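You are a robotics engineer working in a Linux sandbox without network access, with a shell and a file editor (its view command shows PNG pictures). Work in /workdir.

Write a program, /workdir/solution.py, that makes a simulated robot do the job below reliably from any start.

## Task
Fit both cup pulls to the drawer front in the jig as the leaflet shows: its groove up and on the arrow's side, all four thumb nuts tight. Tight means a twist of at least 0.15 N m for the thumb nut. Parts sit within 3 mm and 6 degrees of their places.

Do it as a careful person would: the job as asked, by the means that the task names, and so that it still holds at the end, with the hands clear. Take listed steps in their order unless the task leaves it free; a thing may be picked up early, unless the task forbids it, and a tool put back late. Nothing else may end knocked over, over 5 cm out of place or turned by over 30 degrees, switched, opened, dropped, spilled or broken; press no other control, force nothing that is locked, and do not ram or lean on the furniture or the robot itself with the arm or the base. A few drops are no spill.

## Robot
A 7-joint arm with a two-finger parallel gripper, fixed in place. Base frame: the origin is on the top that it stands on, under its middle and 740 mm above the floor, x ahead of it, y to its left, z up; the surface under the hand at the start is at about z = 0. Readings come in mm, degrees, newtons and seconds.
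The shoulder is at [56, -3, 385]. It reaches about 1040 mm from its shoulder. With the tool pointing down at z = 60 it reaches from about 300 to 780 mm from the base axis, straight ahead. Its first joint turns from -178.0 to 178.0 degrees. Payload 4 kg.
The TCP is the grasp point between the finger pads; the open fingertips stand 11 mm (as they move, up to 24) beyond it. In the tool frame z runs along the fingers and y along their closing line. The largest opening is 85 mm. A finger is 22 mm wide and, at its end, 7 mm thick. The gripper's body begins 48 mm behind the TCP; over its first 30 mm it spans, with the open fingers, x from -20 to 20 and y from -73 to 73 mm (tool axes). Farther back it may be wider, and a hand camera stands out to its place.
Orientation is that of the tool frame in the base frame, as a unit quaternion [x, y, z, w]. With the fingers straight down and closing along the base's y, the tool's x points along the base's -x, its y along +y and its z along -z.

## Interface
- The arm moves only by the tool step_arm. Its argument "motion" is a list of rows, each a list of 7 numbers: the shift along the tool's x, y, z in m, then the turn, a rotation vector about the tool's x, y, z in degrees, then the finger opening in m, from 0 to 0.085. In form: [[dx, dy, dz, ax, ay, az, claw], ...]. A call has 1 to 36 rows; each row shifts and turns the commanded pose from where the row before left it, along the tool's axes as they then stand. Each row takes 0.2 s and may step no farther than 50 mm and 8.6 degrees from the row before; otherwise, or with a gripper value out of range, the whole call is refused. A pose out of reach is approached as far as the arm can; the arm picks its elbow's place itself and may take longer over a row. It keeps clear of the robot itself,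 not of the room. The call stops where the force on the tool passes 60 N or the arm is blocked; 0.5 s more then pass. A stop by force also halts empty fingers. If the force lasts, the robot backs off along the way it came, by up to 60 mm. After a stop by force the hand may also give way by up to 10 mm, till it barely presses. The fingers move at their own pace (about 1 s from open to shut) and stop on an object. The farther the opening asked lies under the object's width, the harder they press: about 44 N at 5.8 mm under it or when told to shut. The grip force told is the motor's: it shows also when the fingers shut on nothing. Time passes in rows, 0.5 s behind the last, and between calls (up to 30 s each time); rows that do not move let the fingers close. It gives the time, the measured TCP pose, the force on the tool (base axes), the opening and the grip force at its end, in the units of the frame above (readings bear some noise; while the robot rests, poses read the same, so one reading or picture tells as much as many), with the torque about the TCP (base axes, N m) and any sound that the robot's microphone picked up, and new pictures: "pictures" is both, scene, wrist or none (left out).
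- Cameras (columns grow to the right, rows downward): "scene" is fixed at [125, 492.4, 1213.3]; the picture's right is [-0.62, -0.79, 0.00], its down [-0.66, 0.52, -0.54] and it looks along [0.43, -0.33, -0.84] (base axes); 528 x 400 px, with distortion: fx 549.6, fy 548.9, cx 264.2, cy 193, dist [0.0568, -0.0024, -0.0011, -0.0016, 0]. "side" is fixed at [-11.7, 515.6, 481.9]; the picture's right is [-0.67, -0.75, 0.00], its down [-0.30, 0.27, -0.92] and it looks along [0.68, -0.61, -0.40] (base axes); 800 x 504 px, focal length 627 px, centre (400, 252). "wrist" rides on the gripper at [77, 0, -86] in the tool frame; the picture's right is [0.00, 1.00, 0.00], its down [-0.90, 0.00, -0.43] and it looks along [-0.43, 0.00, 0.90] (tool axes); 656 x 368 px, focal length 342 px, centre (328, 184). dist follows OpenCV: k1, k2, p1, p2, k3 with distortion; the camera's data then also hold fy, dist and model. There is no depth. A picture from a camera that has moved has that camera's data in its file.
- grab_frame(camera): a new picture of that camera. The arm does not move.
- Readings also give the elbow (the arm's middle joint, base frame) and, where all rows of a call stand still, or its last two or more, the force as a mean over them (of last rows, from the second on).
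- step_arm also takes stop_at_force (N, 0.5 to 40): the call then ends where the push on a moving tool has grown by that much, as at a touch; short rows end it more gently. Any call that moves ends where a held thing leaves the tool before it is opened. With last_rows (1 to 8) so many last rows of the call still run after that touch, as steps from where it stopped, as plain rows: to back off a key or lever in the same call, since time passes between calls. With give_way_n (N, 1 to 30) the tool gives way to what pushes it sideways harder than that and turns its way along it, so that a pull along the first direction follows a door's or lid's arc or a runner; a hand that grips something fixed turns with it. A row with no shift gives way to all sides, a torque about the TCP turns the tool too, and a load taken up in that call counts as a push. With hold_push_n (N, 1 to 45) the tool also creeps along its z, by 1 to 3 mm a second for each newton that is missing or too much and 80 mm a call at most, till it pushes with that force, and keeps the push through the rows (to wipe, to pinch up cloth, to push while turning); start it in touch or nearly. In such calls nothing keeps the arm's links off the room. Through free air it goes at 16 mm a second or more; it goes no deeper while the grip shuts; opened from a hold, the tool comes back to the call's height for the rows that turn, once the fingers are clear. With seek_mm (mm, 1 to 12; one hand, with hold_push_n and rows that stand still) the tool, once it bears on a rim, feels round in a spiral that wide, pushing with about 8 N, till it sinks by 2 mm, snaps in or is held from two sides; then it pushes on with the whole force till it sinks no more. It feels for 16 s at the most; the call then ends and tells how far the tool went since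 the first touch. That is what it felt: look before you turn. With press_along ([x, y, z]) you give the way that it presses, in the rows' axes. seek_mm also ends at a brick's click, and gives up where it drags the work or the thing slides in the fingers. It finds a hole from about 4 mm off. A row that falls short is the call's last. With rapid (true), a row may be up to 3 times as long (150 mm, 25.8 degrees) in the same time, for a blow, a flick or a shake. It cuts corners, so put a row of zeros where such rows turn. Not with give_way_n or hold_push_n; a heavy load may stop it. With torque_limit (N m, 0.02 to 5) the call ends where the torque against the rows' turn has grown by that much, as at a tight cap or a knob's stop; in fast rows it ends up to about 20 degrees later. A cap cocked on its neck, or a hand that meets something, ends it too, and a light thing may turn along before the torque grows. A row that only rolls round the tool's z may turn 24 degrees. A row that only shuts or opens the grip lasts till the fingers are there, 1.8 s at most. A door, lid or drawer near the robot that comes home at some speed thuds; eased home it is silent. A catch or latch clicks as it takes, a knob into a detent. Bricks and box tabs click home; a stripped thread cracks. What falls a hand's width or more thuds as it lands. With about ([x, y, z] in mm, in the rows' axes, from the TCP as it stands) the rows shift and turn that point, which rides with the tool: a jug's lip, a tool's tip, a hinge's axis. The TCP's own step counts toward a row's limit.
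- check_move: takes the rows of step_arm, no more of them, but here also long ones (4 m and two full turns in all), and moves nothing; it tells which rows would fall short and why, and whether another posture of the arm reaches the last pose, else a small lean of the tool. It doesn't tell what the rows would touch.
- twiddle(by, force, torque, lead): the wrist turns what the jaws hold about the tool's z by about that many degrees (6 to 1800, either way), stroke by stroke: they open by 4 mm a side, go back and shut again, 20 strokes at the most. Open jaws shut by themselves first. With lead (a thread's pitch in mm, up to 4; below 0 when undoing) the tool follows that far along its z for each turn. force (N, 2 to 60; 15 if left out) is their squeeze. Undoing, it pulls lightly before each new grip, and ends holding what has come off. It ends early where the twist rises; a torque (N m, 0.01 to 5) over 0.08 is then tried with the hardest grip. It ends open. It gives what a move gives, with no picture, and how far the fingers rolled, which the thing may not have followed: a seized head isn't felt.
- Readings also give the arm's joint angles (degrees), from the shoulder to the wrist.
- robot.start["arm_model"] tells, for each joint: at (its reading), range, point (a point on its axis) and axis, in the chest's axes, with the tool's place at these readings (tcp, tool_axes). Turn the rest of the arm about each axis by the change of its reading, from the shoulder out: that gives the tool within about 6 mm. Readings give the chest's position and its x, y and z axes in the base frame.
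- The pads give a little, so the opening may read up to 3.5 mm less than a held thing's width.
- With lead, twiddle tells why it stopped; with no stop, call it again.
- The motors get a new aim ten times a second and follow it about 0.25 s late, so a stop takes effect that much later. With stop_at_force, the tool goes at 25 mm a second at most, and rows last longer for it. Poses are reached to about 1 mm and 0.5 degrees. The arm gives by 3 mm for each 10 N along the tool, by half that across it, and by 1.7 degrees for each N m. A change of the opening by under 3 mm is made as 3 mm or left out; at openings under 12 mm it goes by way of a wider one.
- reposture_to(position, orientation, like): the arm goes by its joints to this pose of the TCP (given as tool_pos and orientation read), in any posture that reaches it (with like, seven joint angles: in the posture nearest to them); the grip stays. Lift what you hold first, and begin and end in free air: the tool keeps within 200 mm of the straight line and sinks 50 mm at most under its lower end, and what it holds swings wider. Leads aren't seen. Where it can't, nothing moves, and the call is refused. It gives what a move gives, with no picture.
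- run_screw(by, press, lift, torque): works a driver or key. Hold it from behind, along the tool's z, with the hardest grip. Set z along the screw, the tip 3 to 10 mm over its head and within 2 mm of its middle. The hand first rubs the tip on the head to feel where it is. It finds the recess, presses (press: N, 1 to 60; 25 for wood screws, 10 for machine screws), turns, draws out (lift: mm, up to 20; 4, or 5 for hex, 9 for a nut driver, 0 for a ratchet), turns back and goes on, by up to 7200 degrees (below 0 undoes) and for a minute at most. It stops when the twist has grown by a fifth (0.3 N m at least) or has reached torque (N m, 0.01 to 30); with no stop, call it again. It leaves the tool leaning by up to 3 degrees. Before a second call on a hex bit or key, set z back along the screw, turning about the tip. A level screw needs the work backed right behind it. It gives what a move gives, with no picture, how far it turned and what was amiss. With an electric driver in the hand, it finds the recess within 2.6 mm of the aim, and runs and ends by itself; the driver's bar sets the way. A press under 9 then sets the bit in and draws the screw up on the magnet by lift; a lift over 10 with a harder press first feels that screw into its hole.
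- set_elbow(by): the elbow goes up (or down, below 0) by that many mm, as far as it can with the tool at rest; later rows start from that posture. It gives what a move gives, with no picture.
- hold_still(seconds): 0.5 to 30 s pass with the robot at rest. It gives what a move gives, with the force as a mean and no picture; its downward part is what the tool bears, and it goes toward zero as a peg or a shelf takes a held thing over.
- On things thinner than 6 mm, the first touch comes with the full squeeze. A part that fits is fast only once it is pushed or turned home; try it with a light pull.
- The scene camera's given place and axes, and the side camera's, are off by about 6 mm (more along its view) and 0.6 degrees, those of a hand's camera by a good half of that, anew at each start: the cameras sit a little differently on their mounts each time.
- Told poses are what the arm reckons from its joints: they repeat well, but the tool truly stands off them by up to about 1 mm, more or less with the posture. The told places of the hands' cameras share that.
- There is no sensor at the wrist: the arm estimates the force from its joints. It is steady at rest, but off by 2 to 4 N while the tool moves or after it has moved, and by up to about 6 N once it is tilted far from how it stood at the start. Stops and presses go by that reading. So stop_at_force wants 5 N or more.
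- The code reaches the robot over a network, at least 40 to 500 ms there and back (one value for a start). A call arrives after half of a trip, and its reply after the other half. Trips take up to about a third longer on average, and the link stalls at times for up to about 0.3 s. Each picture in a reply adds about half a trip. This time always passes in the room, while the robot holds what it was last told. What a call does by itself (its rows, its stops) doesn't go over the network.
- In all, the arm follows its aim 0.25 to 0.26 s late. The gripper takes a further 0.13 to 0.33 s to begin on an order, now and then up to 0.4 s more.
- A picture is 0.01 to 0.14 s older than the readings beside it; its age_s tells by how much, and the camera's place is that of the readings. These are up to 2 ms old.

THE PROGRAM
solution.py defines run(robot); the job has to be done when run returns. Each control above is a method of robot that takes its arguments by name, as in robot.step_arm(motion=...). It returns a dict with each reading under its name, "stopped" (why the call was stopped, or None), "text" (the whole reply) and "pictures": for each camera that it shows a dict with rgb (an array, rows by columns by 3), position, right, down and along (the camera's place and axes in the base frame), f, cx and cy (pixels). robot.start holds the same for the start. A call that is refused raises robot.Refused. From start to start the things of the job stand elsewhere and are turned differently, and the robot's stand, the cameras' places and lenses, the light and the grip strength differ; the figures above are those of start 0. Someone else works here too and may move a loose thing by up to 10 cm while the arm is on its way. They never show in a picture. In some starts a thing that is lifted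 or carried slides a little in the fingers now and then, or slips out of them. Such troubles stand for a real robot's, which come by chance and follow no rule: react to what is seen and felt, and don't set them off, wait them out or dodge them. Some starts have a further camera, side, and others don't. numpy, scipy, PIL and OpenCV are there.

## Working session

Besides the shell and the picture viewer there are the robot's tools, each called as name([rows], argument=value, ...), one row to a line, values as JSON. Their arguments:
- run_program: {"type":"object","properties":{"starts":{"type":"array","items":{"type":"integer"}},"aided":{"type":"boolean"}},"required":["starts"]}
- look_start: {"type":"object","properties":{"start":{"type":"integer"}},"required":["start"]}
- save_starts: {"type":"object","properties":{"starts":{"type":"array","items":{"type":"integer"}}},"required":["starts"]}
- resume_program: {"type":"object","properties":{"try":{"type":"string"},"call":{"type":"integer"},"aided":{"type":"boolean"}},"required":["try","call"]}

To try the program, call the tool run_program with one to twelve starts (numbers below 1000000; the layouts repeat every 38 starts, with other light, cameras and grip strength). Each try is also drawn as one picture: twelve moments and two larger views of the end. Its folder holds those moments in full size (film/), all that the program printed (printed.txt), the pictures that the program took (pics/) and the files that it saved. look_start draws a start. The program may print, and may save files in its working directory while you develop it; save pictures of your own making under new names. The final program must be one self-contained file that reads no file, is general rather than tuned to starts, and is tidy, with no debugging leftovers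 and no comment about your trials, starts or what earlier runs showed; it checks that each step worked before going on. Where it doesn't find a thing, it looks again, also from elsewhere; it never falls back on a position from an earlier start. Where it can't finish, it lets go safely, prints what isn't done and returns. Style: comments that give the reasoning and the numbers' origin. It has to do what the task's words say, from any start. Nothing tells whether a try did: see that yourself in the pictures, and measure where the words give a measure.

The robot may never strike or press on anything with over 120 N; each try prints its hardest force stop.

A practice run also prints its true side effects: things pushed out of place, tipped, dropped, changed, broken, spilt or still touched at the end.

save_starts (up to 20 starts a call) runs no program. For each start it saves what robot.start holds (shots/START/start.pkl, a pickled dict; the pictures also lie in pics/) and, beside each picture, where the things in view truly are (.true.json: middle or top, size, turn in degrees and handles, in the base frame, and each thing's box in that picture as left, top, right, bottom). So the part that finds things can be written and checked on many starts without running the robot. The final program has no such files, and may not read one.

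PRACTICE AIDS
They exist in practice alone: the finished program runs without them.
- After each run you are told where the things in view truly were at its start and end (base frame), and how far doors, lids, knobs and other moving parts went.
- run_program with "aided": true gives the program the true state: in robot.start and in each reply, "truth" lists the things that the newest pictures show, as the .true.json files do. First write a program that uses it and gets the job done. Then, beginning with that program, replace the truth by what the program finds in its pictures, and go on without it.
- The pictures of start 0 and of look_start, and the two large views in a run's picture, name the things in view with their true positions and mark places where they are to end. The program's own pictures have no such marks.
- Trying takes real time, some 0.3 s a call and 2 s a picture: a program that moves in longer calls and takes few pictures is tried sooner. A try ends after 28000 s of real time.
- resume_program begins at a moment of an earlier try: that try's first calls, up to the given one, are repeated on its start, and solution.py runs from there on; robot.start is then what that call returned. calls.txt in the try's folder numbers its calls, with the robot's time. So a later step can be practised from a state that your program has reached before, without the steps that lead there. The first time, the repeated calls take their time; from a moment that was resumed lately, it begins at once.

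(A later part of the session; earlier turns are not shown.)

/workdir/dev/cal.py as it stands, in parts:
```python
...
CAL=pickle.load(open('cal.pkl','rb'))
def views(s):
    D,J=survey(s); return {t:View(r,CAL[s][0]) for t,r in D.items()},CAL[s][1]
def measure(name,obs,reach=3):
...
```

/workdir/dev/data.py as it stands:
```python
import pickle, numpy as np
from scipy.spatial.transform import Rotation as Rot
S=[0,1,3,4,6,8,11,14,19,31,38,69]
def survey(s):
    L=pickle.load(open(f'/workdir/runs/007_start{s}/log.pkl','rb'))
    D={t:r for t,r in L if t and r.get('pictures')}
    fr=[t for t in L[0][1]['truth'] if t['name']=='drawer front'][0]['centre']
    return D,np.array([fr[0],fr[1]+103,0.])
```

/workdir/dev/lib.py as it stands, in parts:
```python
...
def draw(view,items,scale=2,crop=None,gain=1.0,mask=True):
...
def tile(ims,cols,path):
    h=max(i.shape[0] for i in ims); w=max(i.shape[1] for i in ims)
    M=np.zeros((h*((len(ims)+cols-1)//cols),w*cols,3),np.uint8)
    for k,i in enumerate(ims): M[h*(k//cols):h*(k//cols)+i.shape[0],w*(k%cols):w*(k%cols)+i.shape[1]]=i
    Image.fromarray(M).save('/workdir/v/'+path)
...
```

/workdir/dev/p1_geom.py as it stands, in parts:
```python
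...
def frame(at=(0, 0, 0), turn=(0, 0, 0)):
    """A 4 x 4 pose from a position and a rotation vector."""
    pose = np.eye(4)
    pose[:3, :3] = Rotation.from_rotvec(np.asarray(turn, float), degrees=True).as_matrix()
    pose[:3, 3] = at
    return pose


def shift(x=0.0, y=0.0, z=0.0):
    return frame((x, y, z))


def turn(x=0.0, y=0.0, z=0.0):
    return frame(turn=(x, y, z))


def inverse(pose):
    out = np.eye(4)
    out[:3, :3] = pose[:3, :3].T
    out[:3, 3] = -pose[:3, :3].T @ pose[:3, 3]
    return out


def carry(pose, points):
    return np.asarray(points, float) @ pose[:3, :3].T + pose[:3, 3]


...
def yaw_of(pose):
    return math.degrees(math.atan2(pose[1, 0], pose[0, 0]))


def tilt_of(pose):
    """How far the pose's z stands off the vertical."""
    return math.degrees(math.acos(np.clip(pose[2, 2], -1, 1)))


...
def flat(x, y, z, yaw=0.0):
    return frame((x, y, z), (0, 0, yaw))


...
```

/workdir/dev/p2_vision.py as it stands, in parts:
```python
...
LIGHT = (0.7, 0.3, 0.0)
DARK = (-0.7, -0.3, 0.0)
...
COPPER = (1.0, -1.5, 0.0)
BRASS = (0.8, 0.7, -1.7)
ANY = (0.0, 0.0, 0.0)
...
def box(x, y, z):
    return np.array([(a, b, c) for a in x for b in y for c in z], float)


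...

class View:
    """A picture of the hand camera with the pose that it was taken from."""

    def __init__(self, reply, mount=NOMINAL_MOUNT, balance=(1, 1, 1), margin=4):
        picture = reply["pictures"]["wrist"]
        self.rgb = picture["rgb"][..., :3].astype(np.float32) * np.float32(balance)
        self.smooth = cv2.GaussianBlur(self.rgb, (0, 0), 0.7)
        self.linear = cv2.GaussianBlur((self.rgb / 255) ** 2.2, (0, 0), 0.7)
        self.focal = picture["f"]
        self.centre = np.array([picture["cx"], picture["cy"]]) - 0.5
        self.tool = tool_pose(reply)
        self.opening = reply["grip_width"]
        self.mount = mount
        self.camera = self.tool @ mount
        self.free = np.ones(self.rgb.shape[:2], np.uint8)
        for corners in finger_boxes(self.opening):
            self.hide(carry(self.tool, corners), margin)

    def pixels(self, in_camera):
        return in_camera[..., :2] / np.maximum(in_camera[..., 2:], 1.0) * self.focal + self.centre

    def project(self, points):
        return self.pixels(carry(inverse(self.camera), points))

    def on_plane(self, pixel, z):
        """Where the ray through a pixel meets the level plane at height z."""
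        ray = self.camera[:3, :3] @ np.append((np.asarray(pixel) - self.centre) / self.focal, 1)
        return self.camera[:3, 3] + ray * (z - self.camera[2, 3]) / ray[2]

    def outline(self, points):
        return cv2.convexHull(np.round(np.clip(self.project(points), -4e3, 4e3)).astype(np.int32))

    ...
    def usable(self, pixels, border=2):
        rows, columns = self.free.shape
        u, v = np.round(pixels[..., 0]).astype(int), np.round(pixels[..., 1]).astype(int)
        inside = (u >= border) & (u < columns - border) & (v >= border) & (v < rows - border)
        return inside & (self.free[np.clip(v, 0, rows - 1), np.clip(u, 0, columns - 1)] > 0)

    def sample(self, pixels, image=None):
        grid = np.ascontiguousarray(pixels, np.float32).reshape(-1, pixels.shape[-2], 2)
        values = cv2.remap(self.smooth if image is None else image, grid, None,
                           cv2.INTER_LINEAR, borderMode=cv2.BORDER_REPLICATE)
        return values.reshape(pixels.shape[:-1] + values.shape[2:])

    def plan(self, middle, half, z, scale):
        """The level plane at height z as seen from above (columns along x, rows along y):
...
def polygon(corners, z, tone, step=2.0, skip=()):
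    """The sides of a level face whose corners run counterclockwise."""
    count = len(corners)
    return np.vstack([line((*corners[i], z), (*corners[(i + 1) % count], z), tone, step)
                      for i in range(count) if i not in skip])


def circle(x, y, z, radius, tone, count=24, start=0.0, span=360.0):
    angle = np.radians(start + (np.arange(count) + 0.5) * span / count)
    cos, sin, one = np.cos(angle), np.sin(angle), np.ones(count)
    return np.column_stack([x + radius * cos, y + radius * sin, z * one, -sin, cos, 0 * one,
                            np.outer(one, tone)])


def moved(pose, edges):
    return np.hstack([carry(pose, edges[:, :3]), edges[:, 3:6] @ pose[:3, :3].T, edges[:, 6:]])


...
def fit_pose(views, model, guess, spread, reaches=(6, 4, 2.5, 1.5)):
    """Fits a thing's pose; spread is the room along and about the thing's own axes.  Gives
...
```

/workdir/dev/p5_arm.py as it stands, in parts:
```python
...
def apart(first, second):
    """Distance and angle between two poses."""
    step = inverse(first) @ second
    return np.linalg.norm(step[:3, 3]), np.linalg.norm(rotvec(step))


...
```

View /workdir/v/a.png

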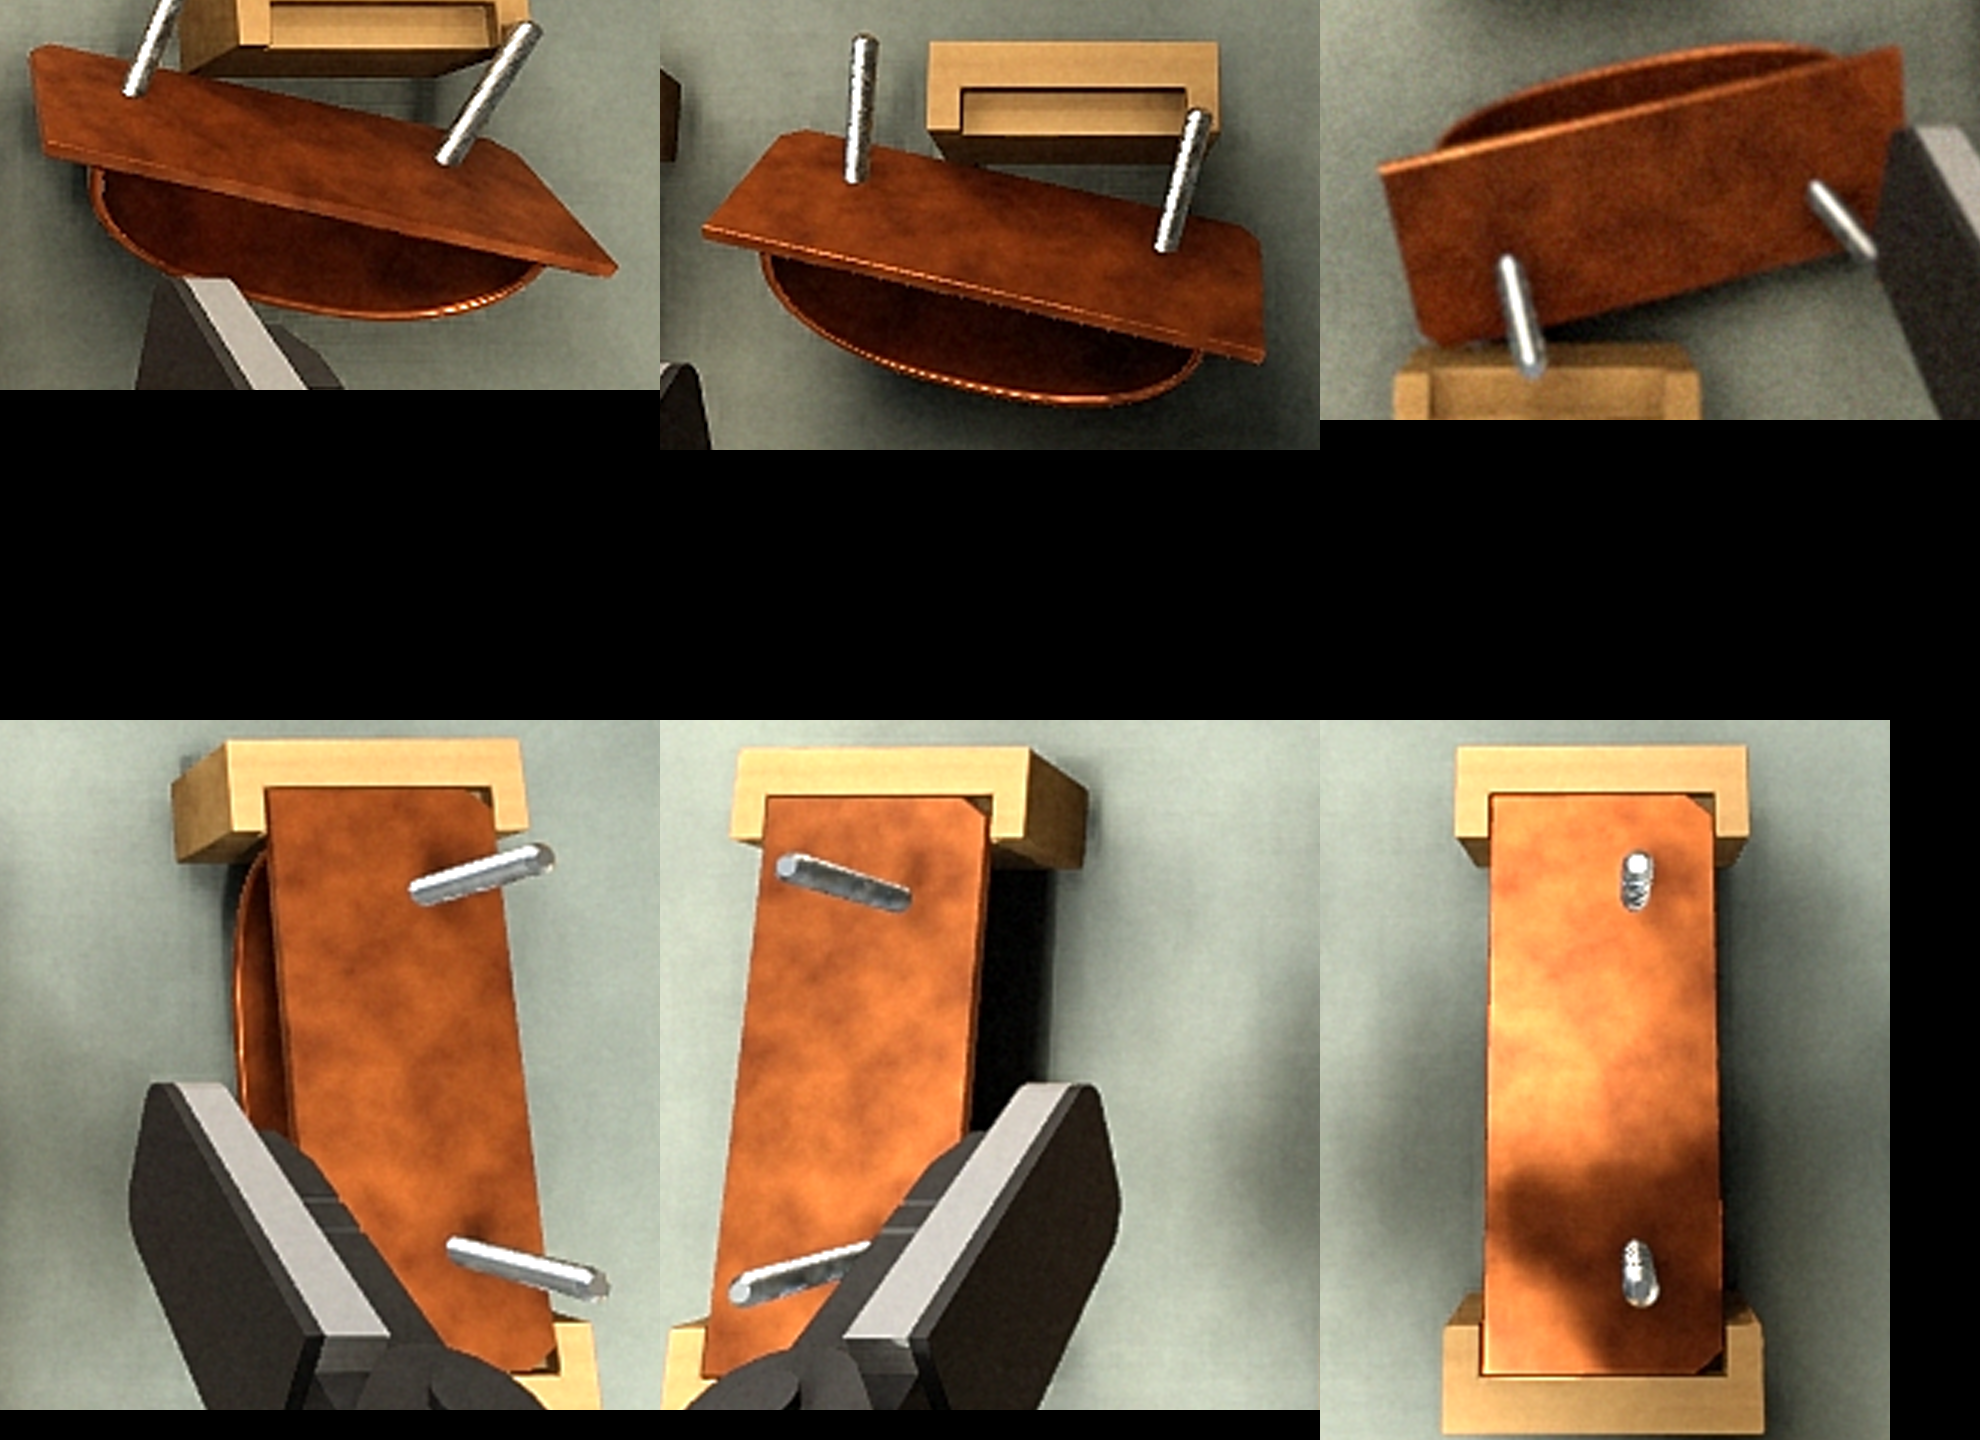

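```bash
cd /workdir/dev; python - <<'E'
s=open('p2_vision.py').read()
s=s.replace('''def moved(pose, edges):''','''def silhouette(body, eye, tone, step=2.0):
    """The outline of a convex body (a cloud of points) as seen from the eye."""
    corners = body[cv2.convexHull(as_seen(body, body, eye), returnPoints=False)[:, 0]]
    sides = np.roll(corners, -1, 0) - corners
    lengths = np.linalg.norm(sides, axis=1)
    ends = np.cumsum(lengths)
    count = round(ends[-1] / step)
    along = (np.arange(count) + 0.5) * ends[-1] / count
    side = np.searchsorted(ends, along)
    direction = sides[side] / lengths[side, None]
    points = corners[side] + direction * (along - ends[side] + lengths[side])[:, None]
    return np.hstack([points, direction, np.tile(tone, (count, 1))])


def as_seen(points, body, eye):
    """Points in the plane through the body that faces the eye."""
    back = eye - body.mean(0)
    distance = np.linalg.norm(back)
    axes = Rotation.align_vectors([back], [(0, 0, 1)])[0].as_matrix()
    local = (points - eye) @ axes
    return np.float32(local[:, :2] * distance / np.maximum(-local[:, 2:], 1.0))


def beside(edges, body, eye, margin=1.0):
    """The edges that the eye doesn't see in line with a convex body."""
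    hull = cv2.convexHull(as_seen(body, body, eye))[:, 0]
    sides = np.roll(hull, -1, 0) - hull
    outward = sides[:, ::-1] * (1, -1) / np.linalg.norm(sides, axis=1, keepdims=True)
    outside = as_seen(edges[:, :3], body, eye) @ outward.T - (hull * outward).sum(1)
    return edges[outside.max(1) > margin]


def turned_body(x, y, *rings):
    """A body that is round about an upright axis, from its radius at some heights."""
    return np.vstack([circle(x, y, z, radius, ANY, 36)[:, :3] for radius, z in rings])


def moved(pose, edges):''')
s=s.replace('''    def pixels(self, in_camera):''','''    def eye(self, pose):
        """The camera's place in a thing's frame."""
        return (inverse(pose) @ self.camera)[:3, 3]

    def pixels(self, in_camera):''')
s=s.replace('''class View:''','''def hues(colours):
    """Redness and yellowness, which don't change with the brightness.  With the mat made grey
    they are 0.3 and 0.4 on wood, 0.7 and 0.7 on copper, 0.25 and 0.75 on brass, 0 on steel."""
    logs = np.log(colours + 5.0)
    return logs[..., 0] - logs[..., 1], logs[..., 1] - logs[..., 2]


class View:''')
s=s.replace('''        self.smooth = cv2''','''        self.glare = picture["rgb"][..., 0] > 245
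        self.smooth = cv2''')
open('p2_vision.py','w').write(s)
E
cat > p3_parts.py <<'E'


# ------------------------------------------------------------------ the kit's shapes
# Sizes were measured in calibrated pictures.  The jig's frame lies on the table under its
# middle, with x along it and y towards the arrow.

MAT_Z = 9.0
JIG_BASE_Z = 25.0
RAIL_Z = 17.0                  # the rails under the washers
REST_Z = 38.0                  # a pull's plate on its rest
POCKET_Z = 54.0                # ... and in the jig, flush with the blocks
POCKETS = (75.0, -75.0)
STUD_X, STUD_Y, STUD_LENGTH, STUD_RADIUS = 32.0, -5.0, 32.0, 2.5
STUDS = (107.0, 43.0, -43.0, -107.0)
FRONT_WIDTH, FRONT_THICK, HOLE_Y = 58.0, 16.0, -6.0
FRONT_Z = POCKET_Z + FRONT_THICK
STUD_Z = POCKET_Z + STUD_LENGTH
WASHER_WIDTH, WASHER_THICK = 18.0, 3.0
NUT_WIDTH, NUT_THICK = 22.0, 13.0
PITCH = 0.8                    # M5


def jig_edges():
    """The outer edges of the four blocks' tops."""
    corners = [(0, 28), (0, -28), (18, -28), (18, -21.5), (18, 21.5), (18, 28)]
    block = polygon(corners, POCKET_Z, LIGHT, skip=(3,))
    return np.vstack([moved(shift(x=x) @ turn(z=yaw) @ shift(x=-62), block)
                      for x in POCKETS for yaw in (0, 180)])


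JIG_EDGES = jig_edges()

# A pull's frame lies in the middle of its plate's stud side; its cup opens towards +y.
PLATE = np.array([(side * x, y, z) for side in (-1, 1) for z in (-3, 0)
                  for x, y in ((52, 21), (52, -17), (47.5, -21))], float)
CUP = np.array([(40 * math.cos(a) * math.cos(b), 20 - 38 * math.sin(b),
                 -3 - 22 * math.sin(a) * math.cos(b))
                for a in np.linspace(0, math.pi, 19) for b in np.linspace(0, 1.5, 6)])


def stud_body(x, y, foot, tip):
    return turned_body(x, y, (STUD_RADIUS, foot), (STUD_RADIUS, tip - 1), (1.7, tip))


PULL_STUDS = [stud_body(x, STUD_Y, 0, STUD_LENGTH) for x in (-STUD_X, STUD_X)]
PULL = np.vstack([PLATE, CUP, *PULL_STUDS])


def pull_edges(eye):
    copper = np.vstack([beside(silhouette(PLATE, eye, COPPER), CUP, eye),
                        beside(silhouette(CUP, eye, COPPER), PLATE, eye)])
    studs = np.vstack([silhouette(stud, eye, STEEL, 1.5) for stud in PULL_STUDS])
    if eye[2] < 0:
        studs = beside(beside(studs, PLATE, eye), CUP, eye)
    for stud in PULL_STUDS:
        copper = beside(copper, stud, eye)
    return np.vstack([copper, studs])


# The front's frame lies in the middle of its grooved face; the groove is on the +y side.
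FRONT = box((-150, 150), (-FRONT_WIDTH / 2, FRONT_WIDTH / 2), (-FRONT_THICK, 0))


def front_edges(eye, holes=True):
    """The groove and holes, and those edges of the face that hide the side behind them."""
    half = FRONT_WIDTH / 2
    shown = [i for i, out in enumerate((-eye[1] - half, eye[0] - 150, eye[1] - half, -eye[0] - 150))
             if out > -2]
    edges = [polygon([(-150, 18), (150, 18), (150, 23), (-150, 23)], 0, DARK, 4, skip=(1, 3))]
    if len(shown) < 4:
        edges.append(polygon([(-150, -half), (150, -half), (150, half), (-150, half)], 0, LIGHT,
                             3, skip=shown))
    if holes:
        edges += [circle(x, HOLE_Y, 0, 3.1, DARK, 20) for x in STUDS]
    return np.vstack(edges)


# A washer's or nut's frame lies in the middle of its top.
WASHER = turned_body(0, 0, (WASHER_WIDTH / 2, -WASHER_THICK), (WASHER_WIDTH / 2, 0))
NUT = turned_body(0, 0, (10.3, -NUT_THICK), (11, 0.7 - NUT_THICK), (11, -0.7), (10.3, 0))


def washer_edges(eye):
    return np.vstack([silhouette(WASHER, eye, ANY, 1.5), circle(0, 0, 0, 3.0, ANY, 12)])


def nut_edges(eye):
    return np.vstack([silhouette(NUT, eye, BRASS, 1.5), circle(0, 0, 0, 2.7, DARK, 16)])
E
sed -i 's/^GREY = .*/STEEL = (-0.7, 0.0, 1.2)/' p2_vision.py
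cat > p4_find.py <<'E'


# ------------------------------------------------------------------ finding things in a picture

def best_matches(layers, origin, scale, pattern, yaws):
    """Turns and slides a pattern (a function of x and y that gives a value for each layer)
    over a plan; gives score, x, y and yaw for each yaw, the best first."""
    reach = np.arange(-170, 170.1, 1 / scale)
    x, y = np.meshgrid(reach, reach)
    pad = len(reach) // 2
    layers = [np.pad(np.float32(layer), pad) for layer in layers]
    found = []
    for yaw in yaws:
        cos, sin = math.cos(math.radians(yaw)), math.sin(math.radians(yaw))
        stencils = pattern(cos * x + sin * y, cos * y - sin * x)
        score = sum(cv2.matchTemplate(layer, np.float32(stencil), cv2.TM_CCORR)
                    for layer, stencil in zip(layers, stencils))
        _, top, _, at = cv2.minMaxLoc(score)
        found.append((top, *(origin + np.array(at) / scale), yaw))
    return sorted(found, reverse=True)


def contrast_of(inside, outside):
    """A stencil that gives the mean inside less the mean outside."""
    return inside / inside.sum() - outside / outside.sum()


def plan_in_sight(view, z, scale):
    """The plan of all that a picture shows of a level, to 450 mm from the camera."""
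    rows, columns = view.free.shape
    corners = np.array([view.on_plane((u, v), z)[:2] for u in (0, columns) for v in (0, rows)])
    corners = np.clip(corners, view.camera[:2, 3] - 450, view.camera[:2, 3] + 450)
    low, high = corners.min(0), corners.max(0)
    return view.plan((low + high) / 2, (high - low) / 2, z, scale)


def find_jig(view):
    """The jig, up to a half turn: four wooden blocks in a row on a grey base."""
    def pattern(x, y):
        blocks = (np.abs(np.abs(np.abs(x) - 75) - 53) < 9) & (np.abs(y) < 28)
        return [contrast_of(blocks, (np.abs(x) < 160) & (np.abs(y) < 42) & ~blocks)]

    colours, valid, origin = plan_in_sight(view, POCKET_Z, 0.4)
    warmth = np.where(valid, np.clip(sum(hues(colours)), 0, 0.9), 0.3)
    fits = [fit_pose([view], JIG_EDGES, flat(x, y, 0, yaw), (5, 5, 8, 0, 0, 3), (6, 4, 3, 2, 1.5))
            for _, x, y, yaw in best_matches([warmth], origin, 0.4, pattern, range(-90, 90, 3))[:3]]
    pose, share, count = max(fits, key=lambda found: found[2])
    return pose if share > 0.6 and count > 0.5 * len(JIG_EDGES) else None


def arrow_side(views, jig):
    """1 or -1: on which side of the jig's middle the yellow arrow lies; 0 if it isn't seen."""
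    def yellow(side):
        spot = carry(jig, box((-3, 0, 3), side * np.array((20, 23, 26)), (JIG_BASE_Z,)))
        return max(brass_share(view, spot) for view in views)

    return int(yellow(1) > 0.6) - int(yellow(-1) > 0.6)


def colours_at(view, points):
    pixels = view.project(points)
    return view.sample(pixels[None])[0][view.usable(pixels)]


def is_brass(colours):
    red, yellow = hues(colours)
    return (yellow - red > 0.27) & (yellow > 0.35)


def brass_share(view, points):
    return np.sum(is_brass(colours_at(view, points))) / len(points)


def find_front(view, levels):
    """The front, groove up: a wooden strip with a dark line and four dark holes."""
    def pattern(x, y):
        face = (np.abs(x) < 150) & (np.abs(y) < 29)
        groove = face & (np.abs(y - 20.5) < 3)
        holes = np.hypot(np.abs(np.abs(x) - 75) - STUD_X, y - HOLE_Y) < 4
        around = (np.abs(x) < 165) & (np.abs(y) < 40) & ~face
        return [contrast_of(groove, face) + 0.6 * contrast_of(holes, face),
                0.3 * contrast_of(face, around)]

    fits = []
    for z in levels:
        colours, valid, origin = plan_in_sight(view, z, 0.5)
        light = np.log(colours[..., 0] + 10)
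        closed = cv2.morphologyEx(light, cv2.MORPH_CLOSE, np.ones((7, 7), np.uint8))
        wood = cv2.medianBlur(np.uint8(sum(hues(colours)) > 0.35), 7) * valid
        layers = [np.minimum(closed - light, 0.7) * wood, wood]
        for _, x, y, yaw in best_matches(layers, origin, 0.5, pattern, range(-180, 180, 2))[:2]:
            fits.append(fit_pose([view], front_edges, flat(x, y, z, yaw), (5, 3, 6, 1, 1, 2)))
    pose, share, count = max(fits, key=lambda found: found[2])
    return pose if share > 0.6 and count > 150 else None


def copper_map(view):
    """1 on copper, -1 off it, and 0 where glare or a finger leaves it open."""
    red, yellow = hues(view.smooth)
    copper = np.clip((red - 0.45) / 0.07, -1, 1)
    copper[(copper < 0) & view.glare] = 0.3
    copper[(copper < 0) & (view.smooth[..., 0] < 25)] = 0
    return np.float32(copper * view.free)


def pull_stances(floor):
    """Roll about its length, and height, of a pull on its rest, in the jig, or lying loose: on
    its dome, on its back and studs, on its lip, or on its studs and the plate's front edge."""
    yield 0.0, floor - MAT_Z + REST_Z
    yield 0.0, floor - MAT_Z + POCKET_Z
    for roll in (25.0, 48.0, 113.0, -90.0, -126.0):
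        yield roll, floor - carry(turn(x=roll), PULL)[:, 2].min()


def cover(view, copper, pose, slide=0):
    """How many pixels of copper, less those of other colours, a pull at this pose would cover,
    how many it would cover in all, and by how many pixels it was slid for that."""
    hulls = [view.outline(carry(pose, body)) for body in (PLATE, CUP)]
    left, top, width, height = cv2.boundingRect(np.vstack(hulls))
    stencil = np.zeros((height, width), np.float32)
    for hull in hulls:
        cv2.fillConvexPoly(stencil, hull - (left, top), 1.0)
    window = cv2.warpAffine(copper, np.float32([[1, 0, slide - left], [0, 1, slide - top]]),
                            (width + 2 * slide, height + 2 * slide))
    _, score, _, at = cv2.minMaxLoc(cv2.matchTemplate(window, stencil, cv2.TM_CCORR))
    return score, stencil.sum(), np.array(at) - slide


def find_pulls(view, floor):
    """The pulls in any stance.  Outlines are slid over each copper patch and the best are
    fitted to the edges, where the studs tell the look-alikes apart."""
    copper, pulls = copper_map(view), []
    left = copper > 0.5
    scale = view.focal / (view.camera[2, 3] - REST_Z)
    for _ in range(5):
        depth = cv2.distanceTransform(np.uint8(left), cv2.DIST_L2, 5)
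        _, deepest, _, seed = cv2.minMaxLoc(depth)
        if deepest < 6 * scale:
            break
        guesses = []
        for roll, z in pull_stances(floor):
            spot = view.on_plane(seed, z)
            for yaw in range(0, 360, 10):
                pose = flat(*spot, yaw) @ turn(x=roll)
                score, _, slid = cover(view, copper, pose, round(40 * scale))
                pose[:3, 3] = view.on_plane(seed + slid, z)
                guesses.append((score, pose))
        guesses.sort(key=lambda guess: -guess[0])
        fits = [fit_pose([view], pull_edges, pose, (4, 4, 4, 12, 3, 5), (9, 6, 4, 2.5, 1.5))
                for _, pose in guesses[:14]]
        pose, share, count = max(fits, key=lambda found: found[1] * found[2])
        score, area, _ = cover(view, copper, pose)
        taken = np.zeros(left.shape, np.uint8)
        cv2.circle(taken, seed, round(25 * scale), 1, -1)
        if share > 0.55 and count > 70 and score > 0.4 * area:
            pulls.append(pose)
            cv2.fillConvexPoly(taken, view.outline(carry(pose, np.vstack([PLATE, CUP]))), 1)
            copper[taken > 0] = -1
        left &= taken == 0
    return pulls


def peaks(score, origin, scale, least, spacing):
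    score = score.copy()
    while True:
        _, top, _, at = cv2.minMaxLoc(score)
        if top < least:
            return
        yield origin + np.array(at) / scale
        cv2.circle(score, at, round(spacing * scale), 0.0, -1)


def nut_spots(view, z):
    """Where brass fills most of a nut's top at this height."""
    colours, valid, origin = plan_in_sight(view, z, 1.0)
    disc = cv2.getStructuringElement(cv2.MORPH_ELLIPSE, (23, 23)).astype(np.float32)
    score = cv2.filter2D(np.float32(is_brass(colours) & valid), -1, disc / disc.sum())
    return peaks(cv2.GaussianBlur(score, (0, 0), 2), origin, 1.0, 0.45, 17)


def washer_spots(view, z):
    """Where edges of any colours run round a washer's rim and hole at this height."""
    scale = 1.5
    colours, valid, origin = plan_in_sight(view, z, scale)
    logs = cv2.GaussianBlur(np.log(colours + 10), (0, 0), 1.0)
    along_x, along_y = (cv2.Sobel(logs, -1, dx, 1 - dx) * valid[..., None] for dx in (1, 0))
    score = np.zeros(valid.shape, np.float32)
    for angle in np.arange(8) * math.pi / 8:
        cos, sin = math.cos(angle), math.sin(angle)
        across = np.linalg.norm(cos * along_x + sin * along_y, axis=2)
        along = np.linalg.norm(cos * along_y - sin * along_x, axis=2)
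        edge = np.float32(np.clip((across - along) / (across + 0.1), 0, 1))
        for radius, weight in ((9, 0.7), (-9, 0.7), (3, 0.3), (-3, 0.3)):
            move = np.float32([[1, 0, radius * scale * cos], [0, 1, radius * scale * sin]])
            score += weight / 16 * cv2.warpAffine(edge, move, edge.shape[::-1])
    return peaks(score, origin, scale, 0.25, 12)


def is_steel(colours):
    red, yellow = hues(colours)
    return (np.abs(red) < 0.17) & (yellow < 0.15)


class Disc:
    """A kind of small round part."""

    def __init__(self, name, width, thick, edges, spots, colour, floors):
        self.name, self.width, self.thick = name, width, thick
        self.edges, self.spots, self.colour, self.floors = edges, spots, colour, floors

    def fit(self, views, guess, spread, reaches=(6, 4, 2.5, 1.5)):
        """The part's pose if its outline and its colour are there."""
        pose, share, count = fit_pose(views, self.edges, guess, spread, reaches)
        face = carry(pose, circle(0, 0, 0, 0.33 * self.width, ANY)[:, :3])
        colours = np.vstack([colours_at(view, face) for view in views])
        there = share > 0.55 and count >= 20 and len(colours) and self.colour(colours).mean() > 0.7
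        return pose if there else None

    def find(self, view, level=0.0):
        found = []
        for floor in self.floors:
            z = level + floor + self.thick
            for spot in self.spots(view, z):
                pose = self.fit([view], flat(*spot, z), (3, 3, 3, 0, 0, 0), (4, 2.5, 1.5))
                if pose is not None and all(apart(pose, other)[0] > 14 for other in found):
                    found.append(pose)
        return found


WASHERS = Disc("washer", WASHER_WIDTH, WASHER_THICK, washer_edges, washer_spots, is_steel,
               (RAIL_Z, MAT_Z))
NUTS = Disc("nut", NUT_WIDTH, NUT_THICK, nut_edges, nut_spots, is_brass, (MAT_Z,))
E
python - <<'E'
s=open('cal.py').read()
s=s.replace('''    D,J=survey(s); return {t:View(r,CAL[s][0]) for t,r in D.items()},CAL[s][1]''','''    D,J=survey(s); J=CAL[s][1]
    mat=np.median(colours_at(View(D['over'],CAL[s][0]),carry(J,box(np.linspace(-150,150,12),np.linspace(70,160,8),(9,)))),0)
    return {t:View(r,CAL[s][0],mat.mean()/mat) for t,r in D.items()},J''')
open('cal.py','w').write(s)
E
cat > t6.py <<'E'
from cal import *
import time
def pp(p,J): q=inverse(J)@p; return '(%.1f %.1f %.1f y%.1f t%.1f)'%(*q[:3,3],yaw_of(q),tilt_of(q))
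for s in S:
    V,J=views(s); D,_=survey(s)
    t0=time.time(); j=find_jig(View(D['over'],margin=12)); t1=time.time()
    f=find_front(V['over'],[35]); t2=time.time()
    P=find_pulls(V['pulls'],9); t3=time.time()
    print(s,'jig',pp(j,J),arrow_side([V['c0'],V['near']],J),'front',f is not None and pp(f,J),'pulls',[pp(p,J) for p in P],np.round([t1-t0,t2-t1,t3-t2],1))
    W=WASHERS.find(V['small']); t4=time.time(); N=NUTS.find(V['small']); t5=time.time()
    print('    W',[np.round((inverse(J)@p)[:3,3],1).tolist() for p in W],'N',[np.round((inverse(J)@p)[:3,3],1).tolist() for p in N],np.round([t4-t3,t5-t4],1))
E
python t6.py
```

```text
0 jig (4.3 0.3 1.4 y-0.0 t0.0) 1 front (-0.1 -103.0 35.2 y-0.0 t0.1) pulls ['(265.6 66.7 37.0 y0.1 t4.0)', '(291.4 -35.2 28.5 y77.7 t48.2)'] [0.1 0.9 1.1]
    W [[-235.2, -16.9, 19.9], [-295.5, -16.8, 18.9], [-235.3, -72.5, 18.6], [-295.3, -71.8, 19.8]] N [[-295.0, 113.1, 21.7], [-295.2, 53.5, 20.4], [-235.2, 53.1, 20.1]] [1.1 0. ]
1 jig (0.8 0.8 2.1 y0.2 t0.0) 1 front (-0.0 -103.2 35.6 y-0.0 t0.1) pulls ['(264.8 -49.8 42.2 y0.0 t1.6)', '(265.2 64.9 35.9 y-0.4 t6.1)'] [0.1 0.9 1.2]
    W [[-235.0, -15.2, 19.7], [-235.0, -70.9, 18.5], [-295.2, -15.2, 19.0], [-295.1, -70.4, 19.4]] N [[-294.8, 114.9, 21.4], [-252.0, 130.9, 21.3], [-295.0, 55.0, 20.7]] [0.9 0. ]
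3 jig (0.4 -1.9 -5.6 y-0.0 t0.0) 1 front (0.1 -103.0 34.8 y-0.0 t0.2) pulls ['(264.9 -50.2 40.7 y-0.3 t1.5)', '(265.3 64.2 38.6 y-0.3 t2.6)'] [0.1 0.9 1.2]
    W [[-234.8, -15.0, 19.6], [-295.3, -15.1, 18.5], [-234.8, -70.5, 18.3], [-294.9, -70.3, 19.5]] N [] [0.9 0. ]
4 jig (2.0 -3.9 0.3 y0.1 t0.0) 1 front (0.0 -102.8 35.3 y-0.1 t0.4) pulls ['(265.1 -49.7 40.7 y0.2 t1.4)', '(265.6 64.6 38.7 y0.2 t3.0)'] [0.1 0.8 1.2]
    W [[-235.1, -15.5, 19.6], [-235.0, -71.0, 19.5], [-295.0, -15.3, 19.9], [-295.2, -70.7, 19.8]] N [[-235.0, 54.1, 21.1], [-295.0, 54.6, 21.7]] [1.1 0. ]
6 jig (2.6 -1.6 5.3 y-0.0 t0.0) 1 front (-0.0 -103.2 35.2 y0.0 t0.2) pulls ['(264.8 -50.3 39.6 y0.5 t1.1)', '(265.6 64.2 38.8 y-0.3 t2.1)'] [0.1 0.9 1.2]
    W [[-235.5, -13.9, 20.1], [-295.6, -13.9, 19.6], [-235.5, -69.3, 19.3], [-295.4, -68.8, 20.2]] N [[-235.3, 55.9, 21.0]] [0.9 0. ]
8 jig (0.1 -3.6 3.9 y-0.1 t0.0) 1 front (-0.1 -102.9 35.4 y0.1 t0.2) pulls ['(264.9 -49.7 40.6 y0.1 t1.3)', '(265.6 64.8 38.8 y-0.0 t1.9)'] [0.1 1.  1.3]
    W [[-235.0, -15.1, 18.5], [-295.5, -15.0, 18.1], [-235.0, -71.0, 18.0], [-295.3, -70.3, 19.0]] N [[-295.2, 115.5, 20.9], [-235.3, 55.4, 18.7]] [0.9 0. ]
11 jig (4.1 1.3 -3.8 y-0.4 t0.0) 1 front (0.0 -103.1 35.3 y-0.0 t0.3) pulls ['(264.6 -49.7 41.8 y-0.2 t1.6)', '(265.4 65.2 36.2 y-0.0 t3.9)'] [0.1 1.  1.2]
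    W [[-235.2, -15.2, 20.0], [-235.2, -70.7, 18.8], [-295.5, -15.2, 19.1], [-295.3, -70.3, 19.9]] N [[-283.0, 118.9, 22.0]] [1. 0.]
14 jig (-0.1 -3.6 2.4 y-0.1 t0.0) 1 front (-0.1 -102.9 35.3 y0.0 t0.3) pulls ['(265.7 -50.7 37.5 y0.7 t2.3)', '(265.2 64.2 40.5 y0.0 t0.7)'] [0.1 0.9 1.4]
    W [[-235.3, -14.9, 19.7], [-295.4, -14.9, 19.4], [-235.5, -70.6, 19.8], [-295.1, -70.0, 20.0]] N [[-295.1, 55.2, 21.6], [-234.9, 54.9, 21.0]] [0.9 0. ]
19 jig (-0.2 -1.1 -1.4 y-0.2 t0.0) 1 front (0.0 -103.3 35.7 y-0.1 t0.6) pulls ['(264.8 -49.2 42.1 y0.1 t1.9)', '(264.6 63.5 45.3 y0.1 t3.8)'] [0.1 1.  1.2]
    W [[-235.3, -15.3, 19.8], [-235.4, -71.0, 18.7], [-295.4, -15.3, 19.1], [-295.4, -70.4, 19.8]] N [[-295.4, 114.8, 21.7], [-295.3, 54.7, 20.9], [-235.2, 54.7, 20.4]] [1.1 0. ]
31 jig (-0.6 3.2 -7.9 y-0.1 t0.0) 1 front (-0.0 -103.1 35.1 y-0.2 t0.2) pulls ['(264.8 -48.8 42.8 y-0.3 t1.9)', '(251.4 42.2 30.2 y-76.8 t29.4)'] [0.1 0.9 1.2]
    W [[-235.2, -15.5, 19.3], [-235.4, -71.2, 19.6], [-295.2, -70.4, 19.8], [-295.2, -15.3, 19.8]] N [[-299.0, 102.7, 21.5], [-294.9, 54.7, 21.4]] [1.2 0. ]
38 jig (1.2 4.9 2.0 y-0.1 t0.0) 1 front (0.1 -103.0 35.0 y-0.0 t0.2) pulls ['(265.2 64.0 41.7 y0.3 t0.6)', '(291.2 -36.5 28.6 y78.0 t47.0)'] [0.1 0.8 1.1]
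    W [[-235.2, -15.3, 19.5], [-295.5, -15.3, 18.7], [-235.3, -70.9, 18.9], [-295.3, -70.4, 19.5]] N [[-295.0, 114.5, 22.1], [-235.4, 54.5, 20.3]] [0.8 0. ]
69 jig (1.5 0.9 -9.0 y-0.0 t0.0) 1 front (-0.0 -102.9 35.6 y-0.1 t0.0) pulls ['(251.3 41.5 30.2 y-77.0 t29.6)', '(264.8 -49.5 43.5 y-0.2 t1.4)'] [0.1 0.8 1. ]
    W [[-234.9, -15.0, 19.8], [-235.0, -70.9, 17.9], [-295.4, -15.1, 18.1], [-295.2, -70.3, 19.1]] N [[-298.9, 103.2, 21.3], [-295.1, 55.2, 20.5]] [0.8 0. ]
```

```bash
cd /workdir/dev; cat > t7.py <<'E'
from cal import *
ims=[]
def around(v,p,h,items,scale,gain=1.3):
    u=v.project(p[:3,3]); return draw(v,items,scale,(max(u[0]-h,0),max(u[1]-h,0),u[0]+h,u[1]+h),gain=gain)
for s in (1,3):
    V,J=views(s)
    for t,x,y in (('small',-235,55),('small',-295,55),('nut',-235,55),('washer',-235,55)):
        p=J@flat(x,y,22); v=V[t]
        q,sh,c=fit_pose([v],nut_edges,p,(3,3,.1,0,0,0)); face=carry(q, circle(0, 0, 0, 7, ANY)[:, :3]); print(s,t,(inverse(J)@q)[:3,3],sh,c,np.median(colours_at(v,face),0))
        ims.append(around(v,p,40,[(q,nut_edges)],6))
V,J=views(19)
for t,y in (('pulls',65),('pulls',-50),('pullL',65),('pullL',-50)):
    p=J@flat(265,y,38); ims.append(around(V[t],p,120,[(p,pull_edges)],2) if t=='pullL' else around(V[t],p,80,[(p,pull_edges)],3))
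tile(ims,4,'a.png')
E
python t7.py
```

```text
1 small [-235.26   54.6    22.  ] 0.5844155844155844 45 [252.15 243.28 151.42]
1 small [-294.65   54.74   22.  ] 0.6363636363636364 49 [135.84 103.82  38.48]
1 nut [-234.87   55.03   21.99] 0.7272727272727273 56 [65.84 47.43 12.48]
1 washer [-234.94   55.06   22.  ] 0.7402597402597403 57 [107.79  80.32  27.36]
3 small [-234.67   55.17   22.  ] 0.8571428571428571 66 [230.   236.71 158.79]
3 small [-294.15   54.94   22.  ] 0.5064935064935064 39 [134.55 102.48  35.68]
3 nut [-234.38   55.1    22.  ] 0.5714285714285714 44 [58.74 45.41 12.08]
3 washer [-234.76   55.31   22.  ] 0.618421052631579 47 [135.45 106.84  38.81]
```

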